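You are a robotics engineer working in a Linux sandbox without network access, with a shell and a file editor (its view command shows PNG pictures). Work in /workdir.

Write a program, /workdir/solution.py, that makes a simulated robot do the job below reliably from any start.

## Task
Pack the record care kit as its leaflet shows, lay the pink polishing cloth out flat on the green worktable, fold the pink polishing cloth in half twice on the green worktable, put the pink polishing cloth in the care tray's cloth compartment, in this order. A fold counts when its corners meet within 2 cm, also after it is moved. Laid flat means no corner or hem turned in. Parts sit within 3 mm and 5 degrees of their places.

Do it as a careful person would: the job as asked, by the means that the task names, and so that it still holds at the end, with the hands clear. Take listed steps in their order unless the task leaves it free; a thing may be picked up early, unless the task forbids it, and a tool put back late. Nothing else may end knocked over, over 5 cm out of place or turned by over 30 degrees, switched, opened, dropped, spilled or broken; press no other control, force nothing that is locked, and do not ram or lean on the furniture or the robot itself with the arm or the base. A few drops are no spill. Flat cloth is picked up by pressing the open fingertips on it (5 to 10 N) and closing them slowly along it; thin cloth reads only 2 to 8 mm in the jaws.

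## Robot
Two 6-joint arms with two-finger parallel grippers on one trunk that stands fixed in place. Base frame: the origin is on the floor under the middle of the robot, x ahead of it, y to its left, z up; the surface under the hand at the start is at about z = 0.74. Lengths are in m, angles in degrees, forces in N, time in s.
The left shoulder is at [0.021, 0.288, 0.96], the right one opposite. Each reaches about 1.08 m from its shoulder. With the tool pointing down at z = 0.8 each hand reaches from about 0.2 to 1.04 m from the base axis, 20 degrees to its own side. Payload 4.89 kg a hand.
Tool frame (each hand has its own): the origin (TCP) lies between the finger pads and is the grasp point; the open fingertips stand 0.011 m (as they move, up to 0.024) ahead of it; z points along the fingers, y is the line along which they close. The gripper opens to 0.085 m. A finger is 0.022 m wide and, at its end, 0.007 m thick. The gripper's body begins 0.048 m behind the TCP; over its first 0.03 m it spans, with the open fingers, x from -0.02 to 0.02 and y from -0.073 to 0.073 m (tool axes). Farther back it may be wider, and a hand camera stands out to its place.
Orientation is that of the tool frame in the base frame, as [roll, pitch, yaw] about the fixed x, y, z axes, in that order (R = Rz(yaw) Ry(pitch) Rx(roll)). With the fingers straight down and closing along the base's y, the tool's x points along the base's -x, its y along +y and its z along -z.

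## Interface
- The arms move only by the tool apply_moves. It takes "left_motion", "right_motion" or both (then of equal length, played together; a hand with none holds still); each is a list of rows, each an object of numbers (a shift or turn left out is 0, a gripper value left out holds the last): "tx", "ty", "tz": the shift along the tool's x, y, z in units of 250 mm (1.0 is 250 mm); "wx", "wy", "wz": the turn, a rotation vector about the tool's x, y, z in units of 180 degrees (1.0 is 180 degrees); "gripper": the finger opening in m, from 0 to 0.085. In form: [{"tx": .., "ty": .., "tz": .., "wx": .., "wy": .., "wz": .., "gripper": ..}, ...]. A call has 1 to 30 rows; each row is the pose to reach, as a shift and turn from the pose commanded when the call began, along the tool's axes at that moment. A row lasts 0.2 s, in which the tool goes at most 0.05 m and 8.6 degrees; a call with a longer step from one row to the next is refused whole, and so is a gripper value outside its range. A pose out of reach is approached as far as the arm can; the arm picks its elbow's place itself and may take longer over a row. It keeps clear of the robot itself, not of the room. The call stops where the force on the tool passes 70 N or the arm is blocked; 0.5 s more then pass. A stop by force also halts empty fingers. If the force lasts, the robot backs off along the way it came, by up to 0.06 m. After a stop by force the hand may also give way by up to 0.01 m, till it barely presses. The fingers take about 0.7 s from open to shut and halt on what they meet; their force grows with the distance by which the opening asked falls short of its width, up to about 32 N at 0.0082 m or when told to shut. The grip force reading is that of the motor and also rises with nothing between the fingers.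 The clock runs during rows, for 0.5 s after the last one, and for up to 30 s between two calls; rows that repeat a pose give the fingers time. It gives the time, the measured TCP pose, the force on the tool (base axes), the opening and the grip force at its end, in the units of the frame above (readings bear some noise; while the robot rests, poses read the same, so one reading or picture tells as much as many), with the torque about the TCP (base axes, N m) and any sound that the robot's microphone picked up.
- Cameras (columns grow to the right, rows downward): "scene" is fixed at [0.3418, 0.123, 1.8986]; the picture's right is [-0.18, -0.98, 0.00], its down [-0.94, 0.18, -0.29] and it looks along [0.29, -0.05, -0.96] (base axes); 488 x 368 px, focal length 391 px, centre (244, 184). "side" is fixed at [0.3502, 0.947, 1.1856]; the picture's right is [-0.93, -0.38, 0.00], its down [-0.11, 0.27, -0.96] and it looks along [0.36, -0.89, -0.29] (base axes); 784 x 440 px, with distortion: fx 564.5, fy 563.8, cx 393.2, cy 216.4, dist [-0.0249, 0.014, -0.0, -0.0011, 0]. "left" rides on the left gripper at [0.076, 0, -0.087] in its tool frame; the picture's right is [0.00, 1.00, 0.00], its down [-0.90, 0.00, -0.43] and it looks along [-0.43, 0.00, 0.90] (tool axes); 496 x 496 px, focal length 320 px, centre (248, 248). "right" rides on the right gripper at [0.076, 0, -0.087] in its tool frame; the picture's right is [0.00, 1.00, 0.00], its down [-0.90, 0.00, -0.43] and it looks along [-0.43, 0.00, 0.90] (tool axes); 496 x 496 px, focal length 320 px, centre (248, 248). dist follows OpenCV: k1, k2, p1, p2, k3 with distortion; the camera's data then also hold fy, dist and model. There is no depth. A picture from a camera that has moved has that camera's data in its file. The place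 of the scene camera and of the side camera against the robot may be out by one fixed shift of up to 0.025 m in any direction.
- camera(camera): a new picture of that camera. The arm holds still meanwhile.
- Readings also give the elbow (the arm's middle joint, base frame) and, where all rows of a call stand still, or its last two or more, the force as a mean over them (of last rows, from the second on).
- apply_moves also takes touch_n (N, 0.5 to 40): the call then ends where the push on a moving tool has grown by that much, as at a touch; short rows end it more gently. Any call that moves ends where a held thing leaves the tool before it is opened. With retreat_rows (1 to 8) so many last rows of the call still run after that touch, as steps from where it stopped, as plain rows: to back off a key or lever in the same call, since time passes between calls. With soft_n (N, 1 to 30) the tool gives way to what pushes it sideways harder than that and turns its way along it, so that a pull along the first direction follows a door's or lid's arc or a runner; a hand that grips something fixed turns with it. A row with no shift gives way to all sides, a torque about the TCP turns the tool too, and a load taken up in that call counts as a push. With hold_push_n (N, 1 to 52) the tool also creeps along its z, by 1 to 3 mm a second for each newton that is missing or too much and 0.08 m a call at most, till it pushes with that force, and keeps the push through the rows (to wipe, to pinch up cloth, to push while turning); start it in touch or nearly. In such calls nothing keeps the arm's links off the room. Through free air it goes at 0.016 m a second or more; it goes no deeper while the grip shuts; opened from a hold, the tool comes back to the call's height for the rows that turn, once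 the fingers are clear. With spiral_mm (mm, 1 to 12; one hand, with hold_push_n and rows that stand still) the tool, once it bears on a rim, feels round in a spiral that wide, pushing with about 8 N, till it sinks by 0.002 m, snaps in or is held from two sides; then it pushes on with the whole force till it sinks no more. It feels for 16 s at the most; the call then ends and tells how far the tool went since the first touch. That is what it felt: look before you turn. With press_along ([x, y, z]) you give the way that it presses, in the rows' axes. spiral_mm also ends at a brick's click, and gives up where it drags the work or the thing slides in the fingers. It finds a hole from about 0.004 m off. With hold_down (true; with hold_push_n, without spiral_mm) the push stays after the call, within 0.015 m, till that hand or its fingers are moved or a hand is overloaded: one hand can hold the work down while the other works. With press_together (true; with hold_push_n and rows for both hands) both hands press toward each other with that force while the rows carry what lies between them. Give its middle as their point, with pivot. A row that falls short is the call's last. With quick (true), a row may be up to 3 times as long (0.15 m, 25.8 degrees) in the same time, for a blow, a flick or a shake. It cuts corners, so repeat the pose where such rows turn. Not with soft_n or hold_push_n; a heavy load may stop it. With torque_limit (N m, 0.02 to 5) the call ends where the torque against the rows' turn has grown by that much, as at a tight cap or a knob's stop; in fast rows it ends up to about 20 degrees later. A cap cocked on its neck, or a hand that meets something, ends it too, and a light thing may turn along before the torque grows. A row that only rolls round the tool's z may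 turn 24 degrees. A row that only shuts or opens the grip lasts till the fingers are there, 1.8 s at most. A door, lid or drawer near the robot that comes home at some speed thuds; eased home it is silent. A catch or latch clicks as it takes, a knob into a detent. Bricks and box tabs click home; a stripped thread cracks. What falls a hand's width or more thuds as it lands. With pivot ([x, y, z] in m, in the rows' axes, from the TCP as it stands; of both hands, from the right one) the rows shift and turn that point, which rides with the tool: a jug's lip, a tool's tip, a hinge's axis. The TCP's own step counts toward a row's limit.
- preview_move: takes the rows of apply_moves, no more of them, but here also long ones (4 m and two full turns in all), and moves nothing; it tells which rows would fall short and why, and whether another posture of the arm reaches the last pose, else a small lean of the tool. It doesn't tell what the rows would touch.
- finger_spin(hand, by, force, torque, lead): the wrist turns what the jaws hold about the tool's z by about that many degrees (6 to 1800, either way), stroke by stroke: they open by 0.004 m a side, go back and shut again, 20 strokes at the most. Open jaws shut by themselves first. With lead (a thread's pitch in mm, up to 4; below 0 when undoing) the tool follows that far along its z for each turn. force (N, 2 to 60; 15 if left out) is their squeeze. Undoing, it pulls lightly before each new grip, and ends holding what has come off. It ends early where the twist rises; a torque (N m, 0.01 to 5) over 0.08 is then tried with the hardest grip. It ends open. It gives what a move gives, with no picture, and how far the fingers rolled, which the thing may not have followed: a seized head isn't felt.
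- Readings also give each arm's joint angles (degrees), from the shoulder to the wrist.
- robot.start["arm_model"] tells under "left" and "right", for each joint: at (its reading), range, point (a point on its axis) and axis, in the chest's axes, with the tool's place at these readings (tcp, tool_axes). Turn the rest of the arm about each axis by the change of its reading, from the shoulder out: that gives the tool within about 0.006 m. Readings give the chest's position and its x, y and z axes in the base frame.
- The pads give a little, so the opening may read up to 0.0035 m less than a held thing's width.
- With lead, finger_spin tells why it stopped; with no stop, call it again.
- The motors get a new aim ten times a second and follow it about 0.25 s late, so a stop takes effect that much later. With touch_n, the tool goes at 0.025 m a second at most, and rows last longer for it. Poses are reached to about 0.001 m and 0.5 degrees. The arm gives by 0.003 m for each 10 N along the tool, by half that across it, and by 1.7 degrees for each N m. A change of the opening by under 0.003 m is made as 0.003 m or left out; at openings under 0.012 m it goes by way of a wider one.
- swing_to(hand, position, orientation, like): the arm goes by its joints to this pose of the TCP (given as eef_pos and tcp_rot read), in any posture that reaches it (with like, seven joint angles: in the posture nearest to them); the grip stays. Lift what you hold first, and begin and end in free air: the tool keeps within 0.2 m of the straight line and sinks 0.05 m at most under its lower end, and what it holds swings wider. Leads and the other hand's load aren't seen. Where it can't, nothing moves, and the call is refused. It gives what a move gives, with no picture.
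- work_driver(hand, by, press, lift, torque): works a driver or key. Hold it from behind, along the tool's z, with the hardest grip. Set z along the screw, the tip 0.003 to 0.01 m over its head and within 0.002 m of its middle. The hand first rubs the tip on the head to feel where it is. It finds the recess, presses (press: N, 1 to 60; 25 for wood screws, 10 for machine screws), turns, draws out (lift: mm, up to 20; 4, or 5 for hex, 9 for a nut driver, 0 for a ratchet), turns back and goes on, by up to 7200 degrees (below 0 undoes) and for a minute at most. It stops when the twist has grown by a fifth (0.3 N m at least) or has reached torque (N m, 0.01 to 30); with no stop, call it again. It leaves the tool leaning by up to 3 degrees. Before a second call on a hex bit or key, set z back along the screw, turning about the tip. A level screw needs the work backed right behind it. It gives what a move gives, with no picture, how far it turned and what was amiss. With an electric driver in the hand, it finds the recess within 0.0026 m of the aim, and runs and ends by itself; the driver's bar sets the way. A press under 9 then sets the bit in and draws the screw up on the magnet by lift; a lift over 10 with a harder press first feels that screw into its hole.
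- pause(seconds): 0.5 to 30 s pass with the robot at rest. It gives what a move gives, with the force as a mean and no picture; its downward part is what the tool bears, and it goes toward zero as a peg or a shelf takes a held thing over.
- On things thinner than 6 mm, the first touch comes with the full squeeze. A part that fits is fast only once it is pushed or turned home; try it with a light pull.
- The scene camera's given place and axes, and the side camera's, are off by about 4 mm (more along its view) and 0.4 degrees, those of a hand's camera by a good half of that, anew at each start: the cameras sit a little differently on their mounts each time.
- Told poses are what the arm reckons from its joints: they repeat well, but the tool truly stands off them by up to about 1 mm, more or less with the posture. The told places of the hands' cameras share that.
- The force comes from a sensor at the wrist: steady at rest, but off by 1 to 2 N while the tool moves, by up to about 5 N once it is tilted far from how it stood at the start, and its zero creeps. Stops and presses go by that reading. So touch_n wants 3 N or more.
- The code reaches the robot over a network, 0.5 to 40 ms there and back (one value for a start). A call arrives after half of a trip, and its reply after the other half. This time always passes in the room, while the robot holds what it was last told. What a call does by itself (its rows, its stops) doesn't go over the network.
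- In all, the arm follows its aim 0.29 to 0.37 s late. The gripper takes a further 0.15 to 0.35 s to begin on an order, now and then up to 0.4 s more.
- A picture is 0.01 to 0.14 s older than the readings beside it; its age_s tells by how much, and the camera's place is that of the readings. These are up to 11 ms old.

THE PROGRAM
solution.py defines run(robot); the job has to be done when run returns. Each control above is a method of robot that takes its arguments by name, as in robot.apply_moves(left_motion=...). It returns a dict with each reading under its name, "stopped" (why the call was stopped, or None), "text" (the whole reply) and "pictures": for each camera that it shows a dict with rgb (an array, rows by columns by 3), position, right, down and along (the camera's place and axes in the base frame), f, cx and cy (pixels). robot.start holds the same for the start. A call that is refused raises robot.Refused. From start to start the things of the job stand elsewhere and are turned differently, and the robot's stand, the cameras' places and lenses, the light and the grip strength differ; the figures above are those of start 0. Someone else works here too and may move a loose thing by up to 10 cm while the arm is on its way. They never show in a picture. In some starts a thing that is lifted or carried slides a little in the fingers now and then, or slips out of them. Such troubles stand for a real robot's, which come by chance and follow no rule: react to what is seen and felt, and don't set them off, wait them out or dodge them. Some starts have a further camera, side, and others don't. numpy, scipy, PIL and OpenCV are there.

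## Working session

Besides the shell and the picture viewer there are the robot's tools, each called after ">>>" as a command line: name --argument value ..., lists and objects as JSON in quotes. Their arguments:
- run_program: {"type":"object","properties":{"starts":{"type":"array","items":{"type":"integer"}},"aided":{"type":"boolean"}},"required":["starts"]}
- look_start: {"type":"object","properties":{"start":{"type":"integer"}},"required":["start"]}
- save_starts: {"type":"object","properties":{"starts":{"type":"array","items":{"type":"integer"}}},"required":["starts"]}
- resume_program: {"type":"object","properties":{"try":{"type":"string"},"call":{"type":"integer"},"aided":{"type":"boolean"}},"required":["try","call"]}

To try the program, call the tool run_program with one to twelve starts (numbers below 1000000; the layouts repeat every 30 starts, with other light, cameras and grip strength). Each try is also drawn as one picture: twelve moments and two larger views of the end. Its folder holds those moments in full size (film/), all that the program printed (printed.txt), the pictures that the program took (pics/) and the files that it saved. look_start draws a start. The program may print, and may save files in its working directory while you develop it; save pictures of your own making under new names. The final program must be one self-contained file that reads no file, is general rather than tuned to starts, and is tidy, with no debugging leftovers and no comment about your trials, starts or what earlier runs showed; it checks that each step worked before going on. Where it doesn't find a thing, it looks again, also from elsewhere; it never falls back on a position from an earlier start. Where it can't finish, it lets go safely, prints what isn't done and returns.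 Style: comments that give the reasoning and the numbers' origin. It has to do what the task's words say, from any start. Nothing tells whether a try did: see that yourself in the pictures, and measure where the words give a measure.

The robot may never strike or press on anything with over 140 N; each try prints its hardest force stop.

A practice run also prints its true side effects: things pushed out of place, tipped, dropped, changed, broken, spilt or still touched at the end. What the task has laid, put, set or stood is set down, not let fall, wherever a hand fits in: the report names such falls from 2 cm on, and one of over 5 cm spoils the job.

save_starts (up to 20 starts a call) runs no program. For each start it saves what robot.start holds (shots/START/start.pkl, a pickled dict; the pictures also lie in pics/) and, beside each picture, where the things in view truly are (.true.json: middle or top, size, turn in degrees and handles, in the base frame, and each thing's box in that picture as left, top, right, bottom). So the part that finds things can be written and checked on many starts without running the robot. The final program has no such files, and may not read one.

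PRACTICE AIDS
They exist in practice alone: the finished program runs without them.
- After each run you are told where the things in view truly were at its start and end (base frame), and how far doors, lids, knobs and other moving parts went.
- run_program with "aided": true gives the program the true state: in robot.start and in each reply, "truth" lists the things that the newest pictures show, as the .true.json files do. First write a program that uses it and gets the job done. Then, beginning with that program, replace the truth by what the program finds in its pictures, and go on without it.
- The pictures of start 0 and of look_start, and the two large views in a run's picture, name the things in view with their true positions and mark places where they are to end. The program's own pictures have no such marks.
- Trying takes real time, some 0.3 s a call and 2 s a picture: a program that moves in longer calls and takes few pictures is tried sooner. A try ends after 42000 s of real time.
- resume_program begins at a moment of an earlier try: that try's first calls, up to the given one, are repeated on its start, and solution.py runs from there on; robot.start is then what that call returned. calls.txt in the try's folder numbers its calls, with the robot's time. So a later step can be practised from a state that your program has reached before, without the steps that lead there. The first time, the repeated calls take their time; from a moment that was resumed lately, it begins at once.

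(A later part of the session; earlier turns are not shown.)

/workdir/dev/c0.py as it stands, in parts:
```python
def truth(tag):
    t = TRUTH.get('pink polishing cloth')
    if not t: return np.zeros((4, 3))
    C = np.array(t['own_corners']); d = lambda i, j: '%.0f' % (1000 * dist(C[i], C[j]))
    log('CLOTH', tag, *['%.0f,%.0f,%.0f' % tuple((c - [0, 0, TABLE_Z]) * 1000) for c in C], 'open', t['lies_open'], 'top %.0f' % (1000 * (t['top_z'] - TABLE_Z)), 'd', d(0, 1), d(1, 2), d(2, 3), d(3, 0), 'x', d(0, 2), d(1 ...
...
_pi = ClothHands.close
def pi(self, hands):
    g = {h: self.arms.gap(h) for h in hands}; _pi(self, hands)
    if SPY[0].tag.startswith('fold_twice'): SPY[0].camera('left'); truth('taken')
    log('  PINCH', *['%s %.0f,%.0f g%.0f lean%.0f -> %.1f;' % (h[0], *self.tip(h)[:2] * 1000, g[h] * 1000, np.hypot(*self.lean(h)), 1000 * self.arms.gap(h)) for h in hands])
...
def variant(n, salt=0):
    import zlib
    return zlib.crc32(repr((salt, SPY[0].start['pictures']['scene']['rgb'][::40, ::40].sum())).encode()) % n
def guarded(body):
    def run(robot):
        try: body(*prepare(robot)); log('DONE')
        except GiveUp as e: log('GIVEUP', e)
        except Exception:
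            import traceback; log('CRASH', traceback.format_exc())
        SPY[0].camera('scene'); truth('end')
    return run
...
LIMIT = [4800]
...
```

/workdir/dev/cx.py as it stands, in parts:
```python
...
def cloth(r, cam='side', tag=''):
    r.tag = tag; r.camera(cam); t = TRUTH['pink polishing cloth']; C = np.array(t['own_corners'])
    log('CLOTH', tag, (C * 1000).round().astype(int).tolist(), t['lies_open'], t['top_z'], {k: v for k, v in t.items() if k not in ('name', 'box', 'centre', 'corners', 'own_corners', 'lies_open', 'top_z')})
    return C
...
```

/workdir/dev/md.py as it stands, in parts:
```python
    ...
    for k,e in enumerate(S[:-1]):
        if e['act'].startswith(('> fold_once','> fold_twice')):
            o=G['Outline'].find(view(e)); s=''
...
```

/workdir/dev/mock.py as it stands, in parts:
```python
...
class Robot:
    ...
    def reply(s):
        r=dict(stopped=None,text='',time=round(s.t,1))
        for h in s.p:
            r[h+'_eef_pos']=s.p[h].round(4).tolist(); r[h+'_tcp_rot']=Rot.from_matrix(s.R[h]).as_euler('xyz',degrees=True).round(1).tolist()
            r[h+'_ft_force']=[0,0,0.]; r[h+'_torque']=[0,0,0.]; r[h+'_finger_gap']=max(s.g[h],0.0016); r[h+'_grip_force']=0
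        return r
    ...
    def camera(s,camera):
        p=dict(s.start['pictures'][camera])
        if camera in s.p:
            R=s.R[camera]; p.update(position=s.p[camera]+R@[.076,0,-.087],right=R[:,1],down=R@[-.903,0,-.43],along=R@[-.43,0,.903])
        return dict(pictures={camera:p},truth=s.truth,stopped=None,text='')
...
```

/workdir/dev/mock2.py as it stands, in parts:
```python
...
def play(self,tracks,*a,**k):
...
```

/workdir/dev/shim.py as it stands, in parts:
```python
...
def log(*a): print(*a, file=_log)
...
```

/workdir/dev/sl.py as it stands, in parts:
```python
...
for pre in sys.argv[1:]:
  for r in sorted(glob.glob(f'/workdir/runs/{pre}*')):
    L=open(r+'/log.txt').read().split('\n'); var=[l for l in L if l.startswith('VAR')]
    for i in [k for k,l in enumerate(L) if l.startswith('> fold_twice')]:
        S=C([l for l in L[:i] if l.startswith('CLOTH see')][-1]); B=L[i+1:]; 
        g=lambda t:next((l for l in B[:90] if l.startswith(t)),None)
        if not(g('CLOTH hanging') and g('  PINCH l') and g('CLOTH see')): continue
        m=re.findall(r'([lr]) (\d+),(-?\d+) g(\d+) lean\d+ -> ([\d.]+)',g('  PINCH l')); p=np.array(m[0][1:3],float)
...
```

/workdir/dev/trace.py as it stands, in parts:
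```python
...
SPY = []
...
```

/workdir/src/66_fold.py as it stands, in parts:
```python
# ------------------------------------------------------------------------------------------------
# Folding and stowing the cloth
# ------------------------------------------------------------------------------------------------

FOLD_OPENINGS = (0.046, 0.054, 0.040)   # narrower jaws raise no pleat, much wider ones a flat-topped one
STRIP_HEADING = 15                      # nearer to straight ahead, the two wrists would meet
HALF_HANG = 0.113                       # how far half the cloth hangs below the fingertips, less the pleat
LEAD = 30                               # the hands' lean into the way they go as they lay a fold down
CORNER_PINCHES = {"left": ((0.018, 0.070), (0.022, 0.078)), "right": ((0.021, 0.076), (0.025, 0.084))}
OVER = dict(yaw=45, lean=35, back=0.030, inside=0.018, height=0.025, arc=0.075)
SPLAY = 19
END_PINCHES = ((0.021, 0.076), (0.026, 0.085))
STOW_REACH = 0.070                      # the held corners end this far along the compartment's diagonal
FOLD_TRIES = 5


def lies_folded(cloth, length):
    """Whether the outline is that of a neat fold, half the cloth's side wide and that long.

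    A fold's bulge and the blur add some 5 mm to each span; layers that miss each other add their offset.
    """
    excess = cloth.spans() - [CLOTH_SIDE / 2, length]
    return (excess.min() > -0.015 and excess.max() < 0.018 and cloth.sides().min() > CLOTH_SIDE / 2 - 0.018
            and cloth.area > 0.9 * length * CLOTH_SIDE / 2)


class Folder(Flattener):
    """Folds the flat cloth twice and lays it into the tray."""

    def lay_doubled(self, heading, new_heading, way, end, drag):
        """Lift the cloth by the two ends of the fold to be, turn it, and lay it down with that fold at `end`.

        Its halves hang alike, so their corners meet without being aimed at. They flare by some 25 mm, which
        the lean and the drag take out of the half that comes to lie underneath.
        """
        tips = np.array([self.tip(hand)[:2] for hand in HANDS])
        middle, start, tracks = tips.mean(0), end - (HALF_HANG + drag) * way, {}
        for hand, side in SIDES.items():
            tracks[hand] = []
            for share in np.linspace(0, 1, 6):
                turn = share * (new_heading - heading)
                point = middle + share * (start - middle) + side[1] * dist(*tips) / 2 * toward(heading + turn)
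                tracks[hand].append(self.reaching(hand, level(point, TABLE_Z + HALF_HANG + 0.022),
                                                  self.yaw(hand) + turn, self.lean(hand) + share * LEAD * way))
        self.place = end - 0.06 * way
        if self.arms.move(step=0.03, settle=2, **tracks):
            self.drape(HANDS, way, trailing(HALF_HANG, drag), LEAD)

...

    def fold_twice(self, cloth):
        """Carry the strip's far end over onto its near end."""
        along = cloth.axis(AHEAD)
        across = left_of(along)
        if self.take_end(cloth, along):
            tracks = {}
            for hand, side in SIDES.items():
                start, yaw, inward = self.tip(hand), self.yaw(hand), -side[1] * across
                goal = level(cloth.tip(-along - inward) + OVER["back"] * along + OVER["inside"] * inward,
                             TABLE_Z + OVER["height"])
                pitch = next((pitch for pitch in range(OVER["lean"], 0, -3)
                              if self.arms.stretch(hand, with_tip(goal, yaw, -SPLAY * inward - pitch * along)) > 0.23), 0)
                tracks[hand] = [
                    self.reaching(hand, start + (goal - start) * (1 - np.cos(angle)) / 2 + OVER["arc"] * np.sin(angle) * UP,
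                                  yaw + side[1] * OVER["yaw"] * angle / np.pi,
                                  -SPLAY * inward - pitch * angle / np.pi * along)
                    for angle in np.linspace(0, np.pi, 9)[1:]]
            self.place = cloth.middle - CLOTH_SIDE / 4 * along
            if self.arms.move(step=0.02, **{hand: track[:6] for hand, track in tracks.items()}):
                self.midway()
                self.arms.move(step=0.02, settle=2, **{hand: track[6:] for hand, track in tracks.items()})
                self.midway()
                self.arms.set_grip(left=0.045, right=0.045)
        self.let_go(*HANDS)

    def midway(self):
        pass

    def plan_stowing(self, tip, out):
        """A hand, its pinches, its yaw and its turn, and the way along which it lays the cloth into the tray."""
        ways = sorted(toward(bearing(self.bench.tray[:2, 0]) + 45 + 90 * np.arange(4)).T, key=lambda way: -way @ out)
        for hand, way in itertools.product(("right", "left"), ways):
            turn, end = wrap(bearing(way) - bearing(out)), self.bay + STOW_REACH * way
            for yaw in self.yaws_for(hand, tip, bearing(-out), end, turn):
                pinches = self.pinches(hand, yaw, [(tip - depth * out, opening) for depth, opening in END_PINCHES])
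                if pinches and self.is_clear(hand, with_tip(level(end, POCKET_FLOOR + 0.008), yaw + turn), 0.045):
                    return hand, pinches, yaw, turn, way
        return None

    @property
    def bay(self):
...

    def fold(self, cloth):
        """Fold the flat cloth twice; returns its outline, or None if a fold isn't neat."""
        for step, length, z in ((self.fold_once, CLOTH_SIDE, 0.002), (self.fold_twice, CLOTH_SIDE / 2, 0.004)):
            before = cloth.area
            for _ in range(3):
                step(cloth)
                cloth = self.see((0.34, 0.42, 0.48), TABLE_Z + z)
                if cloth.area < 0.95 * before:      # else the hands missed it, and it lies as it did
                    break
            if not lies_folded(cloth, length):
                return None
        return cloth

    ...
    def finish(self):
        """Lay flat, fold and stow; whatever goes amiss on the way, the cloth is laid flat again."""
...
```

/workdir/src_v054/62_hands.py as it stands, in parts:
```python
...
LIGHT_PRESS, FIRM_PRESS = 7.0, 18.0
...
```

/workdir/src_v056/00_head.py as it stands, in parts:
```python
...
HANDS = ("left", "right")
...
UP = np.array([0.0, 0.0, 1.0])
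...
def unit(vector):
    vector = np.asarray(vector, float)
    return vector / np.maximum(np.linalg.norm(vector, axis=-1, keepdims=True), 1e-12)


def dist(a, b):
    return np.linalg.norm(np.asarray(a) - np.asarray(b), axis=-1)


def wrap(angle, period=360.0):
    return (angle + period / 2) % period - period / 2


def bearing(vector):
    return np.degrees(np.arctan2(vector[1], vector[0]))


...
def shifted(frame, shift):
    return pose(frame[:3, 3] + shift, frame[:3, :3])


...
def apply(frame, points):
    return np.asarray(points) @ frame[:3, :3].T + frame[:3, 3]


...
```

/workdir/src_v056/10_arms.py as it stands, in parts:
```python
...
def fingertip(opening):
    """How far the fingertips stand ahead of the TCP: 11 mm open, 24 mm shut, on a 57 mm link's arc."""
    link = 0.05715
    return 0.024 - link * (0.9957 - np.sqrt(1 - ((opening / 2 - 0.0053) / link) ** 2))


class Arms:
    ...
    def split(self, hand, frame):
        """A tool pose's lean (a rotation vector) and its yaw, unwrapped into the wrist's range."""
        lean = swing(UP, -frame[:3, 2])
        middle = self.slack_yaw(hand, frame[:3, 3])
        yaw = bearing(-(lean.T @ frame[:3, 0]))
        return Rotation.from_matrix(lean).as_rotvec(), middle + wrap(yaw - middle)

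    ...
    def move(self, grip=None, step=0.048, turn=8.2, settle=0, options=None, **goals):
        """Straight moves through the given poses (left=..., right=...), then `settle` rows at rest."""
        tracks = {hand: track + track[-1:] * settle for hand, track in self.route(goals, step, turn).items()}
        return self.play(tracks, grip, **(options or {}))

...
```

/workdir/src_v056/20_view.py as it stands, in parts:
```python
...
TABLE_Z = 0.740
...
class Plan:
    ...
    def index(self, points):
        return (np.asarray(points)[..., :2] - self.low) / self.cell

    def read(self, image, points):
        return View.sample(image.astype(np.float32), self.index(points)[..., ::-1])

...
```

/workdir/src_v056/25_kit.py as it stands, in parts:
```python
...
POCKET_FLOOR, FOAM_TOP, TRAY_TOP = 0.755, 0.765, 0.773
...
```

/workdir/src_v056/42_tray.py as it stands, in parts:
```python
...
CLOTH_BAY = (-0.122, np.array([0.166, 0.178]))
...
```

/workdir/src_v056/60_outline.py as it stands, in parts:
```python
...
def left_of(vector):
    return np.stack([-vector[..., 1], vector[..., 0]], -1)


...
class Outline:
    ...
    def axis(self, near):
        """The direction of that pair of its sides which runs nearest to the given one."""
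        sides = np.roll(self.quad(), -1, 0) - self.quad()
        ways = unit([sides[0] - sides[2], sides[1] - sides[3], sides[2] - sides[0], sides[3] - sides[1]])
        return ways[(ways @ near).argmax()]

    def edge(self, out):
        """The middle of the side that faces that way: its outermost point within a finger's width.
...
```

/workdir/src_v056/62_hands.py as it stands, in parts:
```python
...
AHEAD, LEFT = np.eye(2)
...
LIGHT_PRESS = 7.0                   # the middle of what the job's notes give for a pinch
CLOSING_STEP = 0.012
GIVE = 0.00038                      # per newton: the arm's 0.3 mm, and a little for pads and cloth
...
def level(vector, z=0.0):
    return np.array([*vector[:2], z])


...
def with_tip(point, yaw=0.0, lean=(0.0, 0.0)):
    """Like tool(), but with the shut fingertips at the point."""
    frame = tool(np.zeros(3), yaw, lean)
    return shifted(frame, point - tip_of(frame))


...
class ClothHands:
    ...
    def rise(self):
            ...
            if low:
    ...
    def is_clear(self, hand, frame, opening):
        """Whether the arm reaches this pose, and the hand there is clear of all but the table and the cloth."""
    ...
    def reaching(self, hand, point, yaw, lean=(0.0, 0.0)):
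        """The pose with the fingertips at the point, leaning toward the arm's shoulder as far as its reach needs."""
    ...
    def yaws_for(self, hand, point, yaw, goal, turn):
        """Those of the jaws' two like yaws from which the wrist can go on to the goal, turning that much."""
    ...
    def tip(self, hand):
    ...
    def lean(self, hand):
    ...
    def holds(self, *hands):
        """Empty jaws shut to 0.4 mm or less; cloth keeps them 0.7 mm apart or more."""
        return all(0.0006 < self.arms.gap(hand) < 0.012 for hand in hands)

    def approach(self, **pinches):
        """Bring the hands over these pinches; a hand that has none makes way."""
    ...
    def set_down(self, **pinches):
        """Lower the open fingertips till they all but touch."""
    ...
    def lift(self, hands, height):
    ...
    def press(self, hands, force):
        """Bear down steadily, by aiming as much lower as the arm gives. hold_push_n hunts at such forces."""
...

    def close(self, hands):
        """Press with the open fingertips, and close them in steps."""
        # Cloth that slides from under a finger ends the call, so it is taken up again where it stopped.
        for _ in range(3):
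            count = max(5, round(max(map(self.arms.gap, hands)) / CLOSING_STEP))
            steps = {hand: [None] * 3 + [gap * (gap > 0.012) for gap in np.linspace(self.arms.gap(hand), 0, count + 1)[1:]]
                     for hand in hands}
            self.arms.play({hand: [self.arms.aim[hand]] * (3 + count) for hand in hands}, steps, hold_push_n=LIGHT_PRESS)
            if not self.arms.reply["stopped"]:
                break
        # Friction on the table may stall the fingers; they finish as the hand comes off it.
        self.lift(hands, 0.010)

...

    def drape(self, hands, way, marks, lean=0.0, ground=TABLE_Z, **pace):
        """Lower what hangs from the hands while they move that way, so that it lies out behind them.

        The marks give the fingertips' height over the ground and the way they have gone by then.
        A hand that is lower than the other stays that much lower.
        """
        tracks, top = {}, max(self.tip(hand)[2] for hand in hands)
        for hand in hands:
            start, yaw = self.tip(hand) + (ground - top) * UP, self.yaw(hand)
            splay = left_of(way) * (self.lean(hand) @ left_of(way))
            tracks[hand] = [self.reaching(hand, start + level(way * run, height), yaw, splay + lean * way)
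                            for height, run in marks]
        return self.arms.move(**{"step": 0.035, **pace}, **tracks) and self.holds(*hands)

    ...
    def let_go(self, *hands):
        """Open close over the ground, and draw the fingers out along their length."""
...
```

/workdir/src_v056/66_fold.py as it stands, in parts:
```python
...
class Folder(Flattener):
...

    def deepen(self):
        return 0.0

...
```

```bash
cd /workdir; cat > dev/s1.py <<'E'
"""s1.py PREFIX...: fold 1: flat shape, hang and result"""
import sys,glob,re,numpy as np
def C(l): return np.array([[float(x) for x in w.split(',')] for w in l.split()[2:6]])
for pre in sys.argv[1:]:
  for r in sorted(glob.glob(f'/workdir/runs/{pre}*')):
    L=open(r+'/log.txt').read().split('\n')
    for i in [k for k,l in enumerate(L) if l.startswith('> fold_once')]:
        sl=[l for l in L[:i] if l.startswith('CLOTH see')][-1]; S=C(sl); B=L[i+1:]; ar=re.search(r'area ([\d.]+)',[l for l in L[:i] if 'OUT' in l][-1])[1]
        g=lambda t:next((l for l in B[:70] if l.startswith(t)),None)
        if not(g('CLOTH hanging') and g('  PINCH l') and g('CLOTH see')): continue
        m=re.findall(r'([lr]) (\d+),(-?\d+) g(\d+) lean(\d+) -> ([\d.]+)',g('  PINCH l'))
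        if len(m)<2: continue
        p=[np.array(x[1:3],float) for x in m]; F=C(g('CLOTH see')); H=C(g('CLOTH hanging'))
        a=(p[0]-p[1])/np.linalg.norm(p[0]-p[1]); b=np.array([a[1],-a[0]]); c=(p[0]+p[1])/2
        k=lambda sa,sb:int(np.argmax((S[:,:2]-c)@(sa*a+sb*b)))
        o=[k(1,-1),k(1,1),k(-1,1),k(-1,-1)]   # top left, bottom left, bottom right, top right
        u=np.array([.966,.259]); v=np.array([-.259,.966]); f0=lambda a:' '.join('%4.0f'%x for x in a)
        d=lambda X,w:[(X[o[1],:2]-X[o[0],:2])@w,(X[o[2],:2]-X[o[3],:2])@w]
        hem=lambda X:[np.linalg.norm(X[o[0]]-X[o[3]]),np.linalg.norm(X[o[1]]-X[o[2]])]
        print(r[-12:].replace('_start',' '),ar,'t'+re.search(r'top (\d+)',sl)[1],'hd %3.0f'%np.degrees(np.arctan2(a[1],a[0])),'| flat sh',f0(d(S,a)),'mid',f0([(S[o[0],:2]+S[o[1],:2]-2*c)@b/2,(S[o[2],:2]+S[o[3],:2]-2*c)@b/2]),'hem',f0(hem(S)),'| hang u',f0(d(H,u)),'v',f0(d(H,v)),'z',f0([H[o[1],2]-H[o[0],2],H[o[2],2]-H[o[3],2]]),'hem',f0(hem(H)),'| end u',f0(d(F,u)),'v',f0(d(F,v)),'hem',f0(hem(F)))
E
python dev/s1.py 055 056 057
```

```text
055 121 0.988 t7 hd  93 | flat sh    1   -1 mid    1    0 hem  254  256 | hang u    2    0 v  -12   -2 z   -5   -5 hem  255  257 | end u    2    0 v   -1    0 hem  256  258
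055 141 0.993 t8 hd  88 | flat sh   -5   -3 mid    1   -1 hem  257  255 | hang u   -7   -5 v    4  -18 z   -5   -5 hem  257  255 | end u   -5   -3 v   -1   -1 hem  258  256
055 144 0.968 t12 hd  89 | flat sh   -6    3 mid   -0   -0 hem  259  250 | hang u   -6   -3 v    2   -3 z   -5   -7 hem  257  254 | end u   -5   -1 v   -2   -2 hem  258  255
055 171 0.991 t11 hd  86 | flat sh   -4    1 mid   -2   -2 hem  259  253 | hang u   -7   -6 v   -2   -4 z   -5   -5 hem  256  255 | end u   -4   -3 v   -2   -2 hem  258  257
055 201 0.986 t13 hd  87 | flat sh   -2   -4 mid   -2   -1 hem  251  253 | hang u   -8  -14 v    2   -6 z   -5   -7 hem  247  253 | end u   -2  -11 v   -3    2 hem  246  255
055 283 0.971 t11 hd 101 | flat sh  -17   -7 mid   -2   -3 hem  254  244 | hang u  -18  -10 v   -6  -21 z   -4   -7 hem  256  247 | end u  -14   -8 v   -2   -2 hem  256  250
055 313 0.968 t11 hd  89 | flat sh   -5   -7 mid   -1    2 hem  247  249 | hang u  -14   -5 v    2   -8 z   -2   -3 hem  254  245 | end u   -5   -1 v   -4   -2 hem  255  251
055 343 0.992 t10 hd  91 | flat sh   -9   -4 mid    0   -0 hem  258  253 | hang u   -8   -8 v   -4  -18 z   -6   -6 hem  255  254 | end u   -6   -4 v   -0   -1 hem  258  256
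055 373 0.957 t13 hd 103 | flat sh  -12   -7 mid   -1   -0 hem  251  246 | hang u   -5  -20 v   -8  -26 z   -2  -38 hem  234  246 | end u   -4  -61 v   -4   26 hem  196  251
055 403 0.985 t6 hd 107 | flat sh  -18   -5 mid    0   -1 hem  258  245 | hang u  -19  -11 v  -12   -4 z   -2   -4 hem  255  247 | end u  -14   -7 v   -2   -2 hem  257  250
055 433 0.986 t11 hd  92 | flat sh  -10    3 mid   -2    1 hem  255  242 | hang u  -16   -1 v   -6    1 z   -3   -6 hem  256  240 | end u   -7    1 v   -4   -0 hem  257  249
055 463 0.991 t11 hd  92 | flat sh   -8   -4 mid    1   -0 hem  256  252 | hang u  -10   -8 v  -15  -14 z   -5   -5 hem  256  254 | end u   -5   -4 v    3   -1 hem  256  255
056 122 0.994 t7 hd  87 | flat sh  -10   -3 mid   -1   -1 hem  256  249 | hang u  -11   -3 v    3    2 z   -5   -5 hem  256  248 | end u   -6   -2 v   -4   -0 hem  258  254
056 127 0.996 t11 hd  95 | flat sh   -9   -2 mid   -0    1 hem  256  249 | hang u  -11   -5 v    6  -11 z   -4   -5 hem  254  248 | end u  -16   -1 v  -10    0 hem  256  241
056 151 0.973 t11 hd  90 | flat sh   -9    5 mid    0    0 hem  259  245 | hang u   -7   -2 v    2    1 z   -3   -5 hem  259  254 | end u   -5   -1 v   -1   -2 hem  259  254
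056 152 0.994 t9 hd  94 | flat sh   -7   -3 mid   -1   -1 hem  258  254 | hang u  -10   -5 v   -0    1 z   -2   -4 hem  257  251 | end u   -5   -3 v   -4    1 hem  258  256
056 157 0.998 t9 hd  89 | flat sh   -6    0 mid    0   -1 hem  258  252 | hang u   -6   -5 v   -8   -3 z   -6   -5 hem  256  255 | end u   -3    0 v   -1    1 hem  258  254
056 231 0.989 t7 hd  90 | flat sh   -3    0 mid   -0    0 hem  258  255 | hang u   -5   -4 v   -5   -9 z   -4   -5 hem  257  255 | end u   -3   -1 v   -2    0 hem  258  256
056 261 0.978 t10 hd  90 | flat sh   -9    0 mid   -3   -2 hem  259  250 | hang u   -7   -6 v    2    2 z   -6   -4 hem  256  255 | end u   -4   -1 v   -2   -2 hem  259  257
056 493 0.976 t7 hd 102 | flat sh  -13   -6 mid   -1   -1 hem  255  248 | hang u  -18  -10 v   -5  -11 z   -4   -4 hem  256  248 | end u  -13   -7 v   -3   -2 hem  257  251
056 523 0.975 t7 hd 101 | flat sh  -16   -6 mid   -2   -2 hem  256  247 | hang u  -18   -8 v   -6  -13 z   -3   -6 hem  257  246 | end u  -12   -6 v   -4   -2 hem  257  251
056 553 0.977 t7 hd  97 | flat sh  -13   -5 mid   -1   -1 hem  256  248 | hang u  -18   -8 v   -6  -12 z   -3   -7 hem  258  248 | end u  -15   -7 v   -2   -1 hem  259  250
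056 583 0.976 t6 hd  97 | flat sh  -13   -4 mid   -1   -1 hem  257  248 | hang u  -18   -7 v   -5  -10 z   -4   -8 hem  258  247 | end u  -13   -7 v   -3   -1 hem  258  251
057 182 0.957 t12 hd  89 | flat sh   -4   -8 mid   -4   -1 hem  249  253 | hang u  -15   -8 v   -4   -2 z   -3   -8 hem  256  249 | end u   -9   -3 v   -8    1 hem  253  247
057 187 0.965 t12 hd  86 | flat sh  -13    2 mid    0   -1 hem  258  243 | hang u   -8   -4 v  -15   -2 z   -6   -4 hem  255  251 | end u   -4   -2 v   -2   -0 hem  257  255
057 211 0.996 t7 hd  88 | flat sh   -3    2 mid   -0    0 hem  259  254 | hang u   -6   -4 v  -16   -6 z   -3   -4 hem  258  256 | end u   -2   -0 v   -5   -1 hem  259  257
057 217 0.998 t10 hd  95 | flat sh  -12   -1 mid    0   -0 hem  258  247 | hang u  -12   -6 v    7    1 z   -8   -5 hem  254  248 | end u   -5   -1 v   -3    0 hem  258  254
057 241 0.987 t15 hd  92 | flat sh    6   10 mid   -3   -8 hem  254  251 | hang u    3    3 v   -4   -3 z   -8    1 hem  253  253 | end u    4    1 v   -2   -2 hem  255  257
057 613 0.979 t8 hd 108 | flat sh  -20   -7 mid    1   -2 hem  258  244 | hang u  -19  -11 v   -5  -21 z   -4   -5 hem  255  246 | end u  -14   -6 v   -2   -2 hem  258  249
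057 643 0.975 t8 hd 108 | flat sh  -18   -5 mid   -0   -2 hem  257  244 | hang u  -18  -11 v  -10  -18 z   -3   -5 hem  255  248 | end u  -14   -6 v   -3   -2 hem  258  249
057 673 0.975 t8 hd 109 | flat sh  -18   -7 mid    1   -1 hem  256  245 | hang u  -19  -10 v  -20   -6 z   -3   -4 hem  255  246 | end u  -15   -7 v   -2   -2 hem  257  249
057 703 0.994 t9 hd  88 | flat sh   -8   -1 mid   -2   -2 hem  256  249 | hang u  -10   -4 v    2  -10 z   -7   -5 hem  256  249 | end u   -5   -3 v   -1   -2 hem  258  255
```

```bash
cd /workdir; for r in runs/057* runs/056*; do awk -v r=${r##*/} 'BEGIN{printf "%s: ", substr(r,10)} /^> (pull|spread|smooth)/{a=$2} /^> fold_once/{exit} /^CLOTH see/{ if($8>0.75){ n=0; best=-1e9; for(k=3;k<=6;k++){split($k,c,","); s=c[1]+c[2]; if(s>best){best=s;n=k-3}} d=(n%2==0)?$(NF-1)-$NF:$NF-$(NF-1); printf "%s %.2f dd%d (%s %s %s %s) | ", a,$8,d,$12,$13,$14,$15} else printf "%s %.2f | ", a,$8} END{print ""}' $r/log.txt; done
```

```text
182:  0.30 | pull 0.81 dd59 (135 248 237 247) | spread 0.96 dd-16 (251 232 239 258) | smooth 0.99 dd-20 (251 240 255 258) | spread 0.98 dd-12 (251 253 250 249) | 
187:  0.28 | pull 0.83 dd77 (130 251 253 251) | spread 0.97 dd-7 (249 243 251 258) | 
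211:  0.32 | pull 0.83 dd69 (137 252 251 252) | spread 0.96 dd5 (249 251 241 259) | smooth 1.00 dd-2 (254 254 254 259) | 
212:  0.30 | pull 0.67 | spread 0.92 dd-26 (250 227 246 256) | smooth 0.99 dd-22 (253 239 256 254) | spread 0.92 dd-44 (253 250 207 248) | smooth 0.97 dd-67 (258 248 201 241) | spread 0.97 dd-77 (247 226 222 227) | 
217:  0.28 | pull 0.83 dd77 (128 251 252 250) | smooth 0.83 dd76 (129 252 251 253) | spread 0.97 dd-13 (247 238 250 258) | smooth 1.00 dd-8 (255 247 256 258) | 
241:  0.32 | pull 0.64 | spread 0.96 dd12 (256 247 244 235) | smooth 0.99 dd20 (254 251 251 237) | 
291:  0.31 | pull 0.83 dd77 (127 251 249 249) | spread 0.43 | pull 0.35 | spread 0.49 | 
321:  0.31 | pull 0.79 dd92 (109 249 251 251) | spread 0.93 dd8 (252 253 235 259) | smooth 0.96 dd20 (257 252 225 259) | spread 0.98 dd-17 (255 259 231 247) | smooth 1.00 dd-20 (257 258 232 249) | spread 0.96 dd-2 (252 237 230 257) | 
613:  0.33 | pull 0.96 dd-15 (253 239 252 251) | smooth 0.99 dd-15 (253 244 256 258) | 
643:  0.33 | pull 0.97 dd-13 (253 241 253 253) | smooth 0.99 dd-15 (252 244 256 257) | 
673:  0.33 | pull 0.96 dd-13 (253 241 252 251) | smooth 0.99 dd-16 (253 245 256 256) | 
703:  0.33 | pull 0.87 dd71 (145 246 254 246) | spread 0.96 dd-8 (243 244 254 257) | smooth 1.00 dd-6 (256 249 257 256) | 
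122:  0.30 | pull 0.82 dd69 (130 248 249 248) | spread 0.96 dd-4 (250 249 245 258) | smooth 1.00 dd-8 (255 249 255 256) | 
127:  0.28 | pull 0.79 dd75 (128 252 229 243) | smooth 0.83 dd80 (130 252 253 249) | spread 0.99 dd-15 (248 241 252 257) | smooth 1.00 dd-9 (254 249 255 256) | 
151:  0.32 | pull 0.79 dd91 (113 253 250 251) | spread 0.98 dd-2 (251 245 252 259) | 
152:  0.30 | pull 0.82 dd69 (133 250 251 249) | spread 0.98 dd-3 (252 250 239 258) | smooth 1.00 dd-8 (255 254 252 258) | 
157:  0.28 | pull 0.81 dd76 (126 250 249 249) | smooth 0.83 dd76 (127 252 250 251) | spread 0.98 dd7 (252 246 240 259) | smooth 1.00 dd-2 (255 252 253 258) | 
181: 
231:  0.31 | pull 0.82 dd69 (128 250 242 254) | spread 0.96 dd6 (250 250 238 259) | smooth 0.99 dd-3 (253 255 254 258) | 
261:  0.31 | pull 0.82 dd66 (131 249 239 253) | spread 0.97 dd-6 (253 250 251 259) | 
493:  0.33 | pull 0.95 dd-14 (253 247 250 245) | smooth 0.99 dd-13 (252 248 257 255) | 
523:  0.33 | pull 0.96 dd-13 (252 247 251 250) | smooth 0.98 dd-16 (253 247 255 256) | 
553:  0.33 | pull 0.92 dd-15 (252 247 232 248) | smooth 0.99 dd-13 (253 248 253 256) | 
583:  0.33 | pull 0.92 dd-16 (252 247 234 247) | smooth 0.99 dd-12 (252 248 254 257) | 
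```

```bash
cd /workdir; cp -r src src_v057; python - <<'E'
p='src/62_hands.py'; s=open(p).read()
a=s.index('    def close(self, hands):'); b=s.index('    def drape(')
s=s[:a]+'''    def close(self, hands, firmly=False, drift=(0.0, 0.0)):
        """Press with the open fingertips, and close them in steps.

        Pressed firmly, a lower layer is gathered as much as the upper one. With a drift, the hand follows
        the closing that way, so that the finger on that side stays where it is.
        """
        # Cloth that slides from under a finger ends the call, so it is taken up again where it stopped.
        for _ in range(3):
            if firmly:
                self.press(hands, FIRM_PRESS)
            count = max(5, round(max(map(self.arms.gap, hands)) / CLOSING_STEP * (2 if any(drift) else 1)))
            tracks, steps = {}, {}
            for hand in hands:
                gaps = np.linspace(self.arms.gap(hand), 0, count + 1)
                steps[hand] = [None] * 3 + list(gaps[1:] * (gaps[1:] > 0.012))
                tracks[hand] = [self.arms.aim[hand]] * (3 + count)
                if firmly or any(drift):
                    # The fingers begin a row later than the arm, and their tips advance as they close.
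                    steps[hand] += [None] * 3
                    tracks[hand] = [shifted(self.arms.aim[hand], level((gaps[0] - gap) / 2 * np.array(drift),
                                                                       firmly * 0.6 * (fingertip(gap) - fingertip(gaps[0]))))
                                    for gap in np.pad(np.maximum(gaps, 0.006), (3, 2), "edge")]
            self.arms.play(tracks, steps, **{"sprung": True} if firmly else {"hold_push_n": LIGHT_PRESS})
            if not self.arms.reply["stopped"]:
                break
        # Friction on the table may stall the fingers; they finish as the hand comes off it.
        self.lift(hands, 0.010)

    def take(self, manner=None, **choices):
        """Each hand tries its list of pinches till it has cloth; tell whether all then have."""
        if not all(choices.values()) or not self.approach(**{hand: pinches[0] for hand, pinches in choices.items()}):
            return False
        for pinches in zip(*choices.values()):
            empty = {hand: pinch for hand, pinch in zip(choices, pinches) if not self.holds(hand)}
            if self.set_down(**empty):
                self.close(empty, **manner or {})
            if self.holds(*choices):
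                return True
        return False

'''+s[b:]
s=s.replace("CLOSING_STEP = 0.012","FIRM_PRESS = 17.0\nCLOSING_STEP = 0.012")
s=s.replace("0.0006 < self.arms.gap(hand) < 0.012","0.0006 < self.arms.gap(hand) < 0.016")
open(p,'w').write(s)

old=open('src_v056/66_fold.py').read(); cur=open('src/66_fold.py').read()
head='''# ------------------------------------------------------------------------------------------------
# Folding and stowing the cloth
# ------------------------------------------------------------------------------------------------

FOLD_OPENINGS = (0.046, 0.054, 0.040)   # narrower jaws raise no pleat, much wider ones a flat-topped one
STRIP_OPENINGS = [0.060, 0.068]         # the pleat has to be so high that its inner layer reaches the pads
STRIP_HEADING = 15                      # nearer to straight ahead, the two wrists would meet
HALF_HANG = 0.113                       # how far half the cloth hangs below the fingertips, less the pleat
LEAD = 30                               # the hands' lean into the way they go as they lay a fold down
EDGE_PINCHES = ((0.012, 0.050), (0.015, 0.060))
STOW_REACH = 0.036                      # the held place ends this far beyond the compartment's middle
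STOW = dict(edge="right", low=False)
FOLD_TRIES = 5


'''
body=cur[cur.index('def lies_folded'):cur.index('    def lay_doubled')]+old[old.index('    def lay_doubled'):old.index('    def deepen')]+'''    def fold_twice(self, cloth):
        """Double the strip from the middles of its long sides: its fold on the right, its hems on the left.

        The pads overhang the edges, so that both layers rise. The right hand leans off to leave the wrists room.
        """
        out = cloth.axis(LEFT)
        heading, way = bearing(out), left_of(out)
        hems, fold = cloth.edge(out) - 0.006 * out, cloth.edge(-out) + 0.009 * out
        left = self.pinches("left", heading - 180, [(hems, opening) for opening in STRIP_OPENINGS])
        right = self.pinches("right", heading, [(fold, opening) for opening in STRIP_OPENINGS], -5 * out)
        if self.take({"firmly": True}, left=left, right=right):
            hang = HALF_HANG - (STRIP_OPENINGS[0] - FOLD_OPENINGS[0]) / 2
            self.lay_doubled(heading, heading, way, self.spot + 0.075 * way, hang, drag=0.125)
        self.let_go(*HANDS)

    @property
    def bay(self):
        return apply(self.bench.tray, [CLOTH_BAY[0], 0, 0])[:2]

    def plan_stowing(self, edge, out):
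        """A hand, its pinches, its yaw and its turn, and the way along which it lays the cloth into the tray."""
        to_foam = unit(self.bench.tray[:2, 3] - self.bay)
        ways = sorted((to_foam, left_of(to_foam), -left_of(to_foam)), key=lambda way: way @ (LEFT - 0.3 * AHEAD))
        for way, hand in itertools.product(ways, ("right", "left")):
            turn, end = wrap(bearing(way) - bearing(out)), self.bay + STOW_REACH * way
            for yaw in self.yaws_for(hand, edge, bearing(out) + 90, end, turn):
                # The hand leans so that one finger stands on the table and the other on the four layers.
                pinches = self.pinches(hand, yaw, [(edge - depth * out, opening) for depth, opening in EDGE_PINCHES], 4 * out)
                released = with_tip(level(end + 0.012 * way, POCKET_FLOOR + 0.006), yaw + turn)
                if pinches and self.is_clear(hand, released, 0.030):
                    return hand, pinches, yaw, turn, way
        return None

    def stow(self, cloth):
        """Take the folded cloth by the middle of its closed side, and trail it over the rim into its compartment."""
        out = cloth.axis(-LEFT if STOW["edge"] == "right" else -AHEAD)
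        plan = self.plan_stowing(cloth.edge(out), out)
        if plan is None:
            return
        hand, pinches, yaw, turn, way = plan
        if self.take({"drift": -out}, **{hand: pinches}):
            start = self.tip(hand)[:2]
            if STOW["low"]:
                entry = self.bay - 0.17 * way
                swerve = np.clip(wrap(bearing(entry - start) - bearing(out)), -50, 50) * (dist(entry, start) > 0.05)
                path = [self.reaching(hand, level(start + 0.25 * (entry - start), TABLE_Z + 0.03), yaw + swerve),
                        self.reaching(hand, level(start + 0.8 * (entry - start), TABLE_Z + 0.045), yaw + swerve)]
                marks = [(-0.15, 0.055), (-0.10, 0.062)]
            else:
                path = [self.reaching(hand, level(start - back * out, TABLE_Z + z), yaw) for back, z in ((0.0, 0.05), (0.02, 0.125))]
                marks = [(-0.15, 0.125), (-0.085, 0.090)]
            path += [self.reaching(hand, level(self.bay + run * way, TABLE_Z + z), yaw + turn)
                     for run, z in marks + [(-0.03, 0.055), (0.015, 0.032), (STOW_REACH, POCKET_FLOOR - TABLE_Z + 0.006)]]
            if self.arms.move(step=0.022, **{hand: path[:-3]}):
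                self.midway(hand)
                if self.arms.move(step=0.018, settle=1, **{hand: path[-3:]}):
                    self.midway(hand)
                    self.arms.play({hand: [shifted(self.arms.aim[hand], level(run * way)) for run in (0, 0.004, 0.008, 0.012, 0.012)]},
                                   {hand: [0.016, 0.023, 0.030, None, None]})
                    self.place = self.bay
        self.let_go(hand)

    def midway(self, hand):
        pass

'''+cur[cur.index('    def fold(self, cloth):'):]
open('src/66_fold.py','w').write(head+body)

open('dev/c6.py','w').write('''LIMIT[0] = 1350
def side(): SPY[0].camera('side' if 'side' in SPY[0].start.get('pictures', {'side': 1}) else 'scene')
_ft = Folder.fold_twice
def ft(self, *a):
    _ft(self, *a); LIMIT[0] = 0
Folder.fold_twice = ft
def midway(self, hand):
    side(); truth('laid'); log('  GAPS', (1000 * (self.tip(hand) - TABLE_Z * UP)).round(), '%.1f' % (1000 * self.arms.gap(hand)))
Folder.midway = midway
def body(r, f):
    global LEAD
    v = variant(3, 5); STOW.update([dict(edge='right', low=False), dict(edge='right', low=True), dict(edge='near', low=False)][v])
    w = (0.058, 0.066)[variant(2, 1)]; STRIP_OPENINGS[:] = [w, w + 0.008]
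    log('VAR', w, STOW)
    f.survey = lambda: None
    f.finish()
run = guarded(body)
''')
p='dev/c0.py'; s=open(p).read()
s=s.replace("""def pi(self, hands):
    g = {h: self.arms.gap(h) for h in hands}; _pi(self, hands)
    if SPY[0].tag.startswith('fold_twice'): SPY[0].camera('left'); truth('taken')""","""def pi(self, hands, **k):
    g = {h: self.arms.gap(h) for h in hands}; _pi(self, hands, **k)
    if SPY[0].tag.startswith(('fold_twice', 'stow')): SPY[0].camera(list(hands)[0]); truth('taken')""")
open(p,'w').write(s)
E
grep -n "grasp\|def backed_off" src/*.py | head; dev/build.sh dev/c0.py dev/c6.py; for n in 1 2 7 13 12 28 23 4; do python dev/mock2.py $n; grep -E "VAR|CRASH|GIVEUP|OVERS|DONE|Error" /tmp/mock/log.txt | tr '\n' ' '; echo; done; sed -n '/^> stow/,/^< stow/p' /tmp/mock/log.txt | cut -c1-170
```

```text
src/55_pack.py:13:def backed_off(frame, distance):
src/55_pack.py:22:def standing_grasps(part):
src/55_pack.py:38:def tumbled_grasps(part, frame):
src/55_pack.py:42:    the part up. Where there is no room for that, any grasp serves to move it to a free place.
src/55_pack.py:62:            grasp = inverse(frame) @ hand
src/55_pack.py:63:            tilt = angle_between(next_attitude(frame[:3, :3], grasp)[:, 2], UP)
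src/55_pack.py:66:                yield Grasp(grasp, np.ptp(between[:, 1]), aside, merit - abs(aside))
src/55_pack.py:69:def next_attitude(rotation, grasp):
src/55_pack.py:74:            face = unit(face - grasp[:3, 1] * (face @ grasp[:3, 1]) + 1e-6 * UP)
src/55_pack.py:76:        lean = lean_of(attitude @ grasp[:3, :3])
1 sim time 191 max stretch 0.98
min stretch 0.3 least hand distance 0.009
VAR 0.058 {'edge': 'near', 'low': False} DONE 
2 sim time 194 max stretch 0.984
min stretch 0.32 least hand distance 0.009
VAR 0.066 {'edge': 'near', 'low': False} DONE 
7 sim time 191 max stretch 0.975
min stretch 0.23 least hand distance 0.009
VAR 0.058 {'edge': 'right', 'low': False} DONE 
13 sim time 181 max stretch 0.969
min stretch 0.34 least hand distance 0.009
VAR 0.058 {'edge': 'right', 'low': True} DONE 
12 sim time 192 max stretch 0.969
min stretch 0.25 least hand distance 0.009
VAR 0.058 {'edge': 'near', 'low': False} DONE 
28 sim time 193 max stretch 0.966
min stretch 0.26 least hand distance 0.008
VAR 0.066 {'edge': 'right', 'low': False} DONE 
23 sim time 176 max stretch 0.967
min stretch 0.39 least hand distance 0.009
VAR 0.058 {'edge': 'right', 'low': False} DONE 
4 sim time 191 max stretch 0.975
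min stretch 0.23 least hand distance 0.009
VAR 0.058 {'edge': 'right', 'low': False} DONE 
> stow 
 [127] apply 6 {'quick': True} real 0/1 t 171.7  ('r', [0.5791, 0.2444, 0.8628], [176.0, -0.0, -165.6], [0, 0, 0.0], 0.05) 
 [128] apply 4  real 0/1 t 173.0  ('r', [0.579, 0.2444, 0.7928], [176.0, -0.0, -165.6], [0, 0, 0.0], 0.05) 
 [129] apply 4  real 0/1 t 174.3  ('r', [0.579, 0.2445, 0.7659], [176.0, -0.0, -165.5], [0, 0, 0.0], 0.05) 
 [130] apply 14 {'hold_push_n': 7.0} real 0/1 t 177.6  ('r', [0.5736, 0.2658, 0.7659], [176.0, -0.0, -165.5], [0, 0, 0.0], 0.0016) 
 [131] apply 2  real 0/1 t 178.5  ('r', [0.5736, 0.2658, 0.7759], [176.0, -0.0, -165.5], [0, 0, 0.0], 0.0016) 
 [132] pic v023 right stow:
CLOTH taken 619,539,13 625,436,1 741,332,1 545,400,1 open 0.36 top 64 d 104 156 207 158 x 241 88
  PINCH r 573,267 g50 lean4 -> 1.6;
< take {drift} -> True
 [133] apply 16  real 0/1 t 182.2  ('r', [0.5769, 0.107, 0.8541], [-180.0, -0.0, 180.0], [0, 0, 0.0], 0.0016) 
 [134] pic v024 side stow:
CLOTH laid 619,539,13 625,436,1 741,332,1 545,400,1 open 0.36 top 64 d 104 156 207 158 x 241 88
  GAPS [577. 107.  90.] 1.6
 [135] apply 10  real 0/1 t 184.7  ('r', [0.5769, -0.014, 0.7851], [-180.0, -0.0, 180.0], [0, 0, 0.0], 0.0016) 
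 [136] pic v025 side stow:
CLOTH laid 619,539,13 625,436,1 741,332,1 545,400,1 open 0.36 top 64 d 104 156 207 158 x 241 88
  GAPS [577. -14.  21.] 1.6
 [137] apply 5  real 0/1 t 186.2  ('r', [0.5769, -0.026, 0.7851], [-180.0, -0.0, 180.0], [0, 0, 0.0], 0.03) 
 [138] pic v026 scene stow:
CLOTH letgo 619,539,13 625,436,1 741,332,1 545,400,1 open 0.36 top 64 d 104 156 207 158 x 241 88
 [139] apply 1  real 0/1 t 186.9  ('r', [0.5769, -0.026, 0.7851], [-180.0, -0.0, 180.0], [0, 0, 0.0], 0.03) 
 [140] apply 3  real 0/1 t 188.0  ('r', [0.5769, -0.026, 0.8351], [-180.0, -0.0, 180.0], [0, 0, 0.0], 0.03) 
< stow  -> None
```

```bash
cd /workdir && ls && wc -l src/*.py && tail -5 solution.py && cat dev/c6.py
```

```text
__pycache__
dev
log.txt
pics
runs
shots
solution.py
src
src_v034
src_v035
src_v037
src_v040
src_v046
src_v049
src_v054
src_v055
src_v056
src_v057
start0
t1.py
t2.py
    94 src/00_head.py
   151 src/10_arms.py
    55 src/18_colour.py
   157 src/20_view.py
    36 src/25_kit.py
   124 src/30_shape.py
    30 src/32_parts.py
    32 src/40_fit.py
    94 src/42_tray.py
   185 src/44_search.py
   163 src/50_bench.py
   358 src/55_pack.py
   137 src/60_outline.py
   275 src/62_hands.py
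   228 src/64_flatten.py
   161 src/66_fold.py
    34 src/90_run.py
  2314 total
    w = (0.058, 0.066)[variant(2, 1)]; STRIP_OPENINGS[:] = [w, w + 0.008]
    log('VAR', w, STOW)
    f.survey = lambda: None
    f.finish()
run = guarded(body)
LIMIT[0] = 1350
def side(): SPY[0].camera('side' if 'side' in SPY[0].start.get('pictures', {'side': 1}) else 'scene')
_ft = Folder.fold_twice
def ft(self, *a):
    _ft(self, *a); LIMIT[0] = 0
Folder.fold_twice = ft
def midway(self, hand):
    side(); truth('laid'); log('  GAPS', (1000 * (self.tip(hand) - TABLE_Z * UP)).round(), '%.1f' % (1000 * self.arms.gap(hand)))
Folder.midway = midway
def body(r, f):
    global LEAD
    v = variant(3, 5); STOW.update([dict(edge='right', low=False), dict(edge='right', low=True), dict(edge='near', low=False)][v])
    w = (0.058, 0.066)[variant(2, 1)]; STRIP_OPENINGS[:] = [w, w + 0.008]
    log('VAR', w, STOW)
    f.survey = lambda: None
    f.finish()
run = guarded(body)
```

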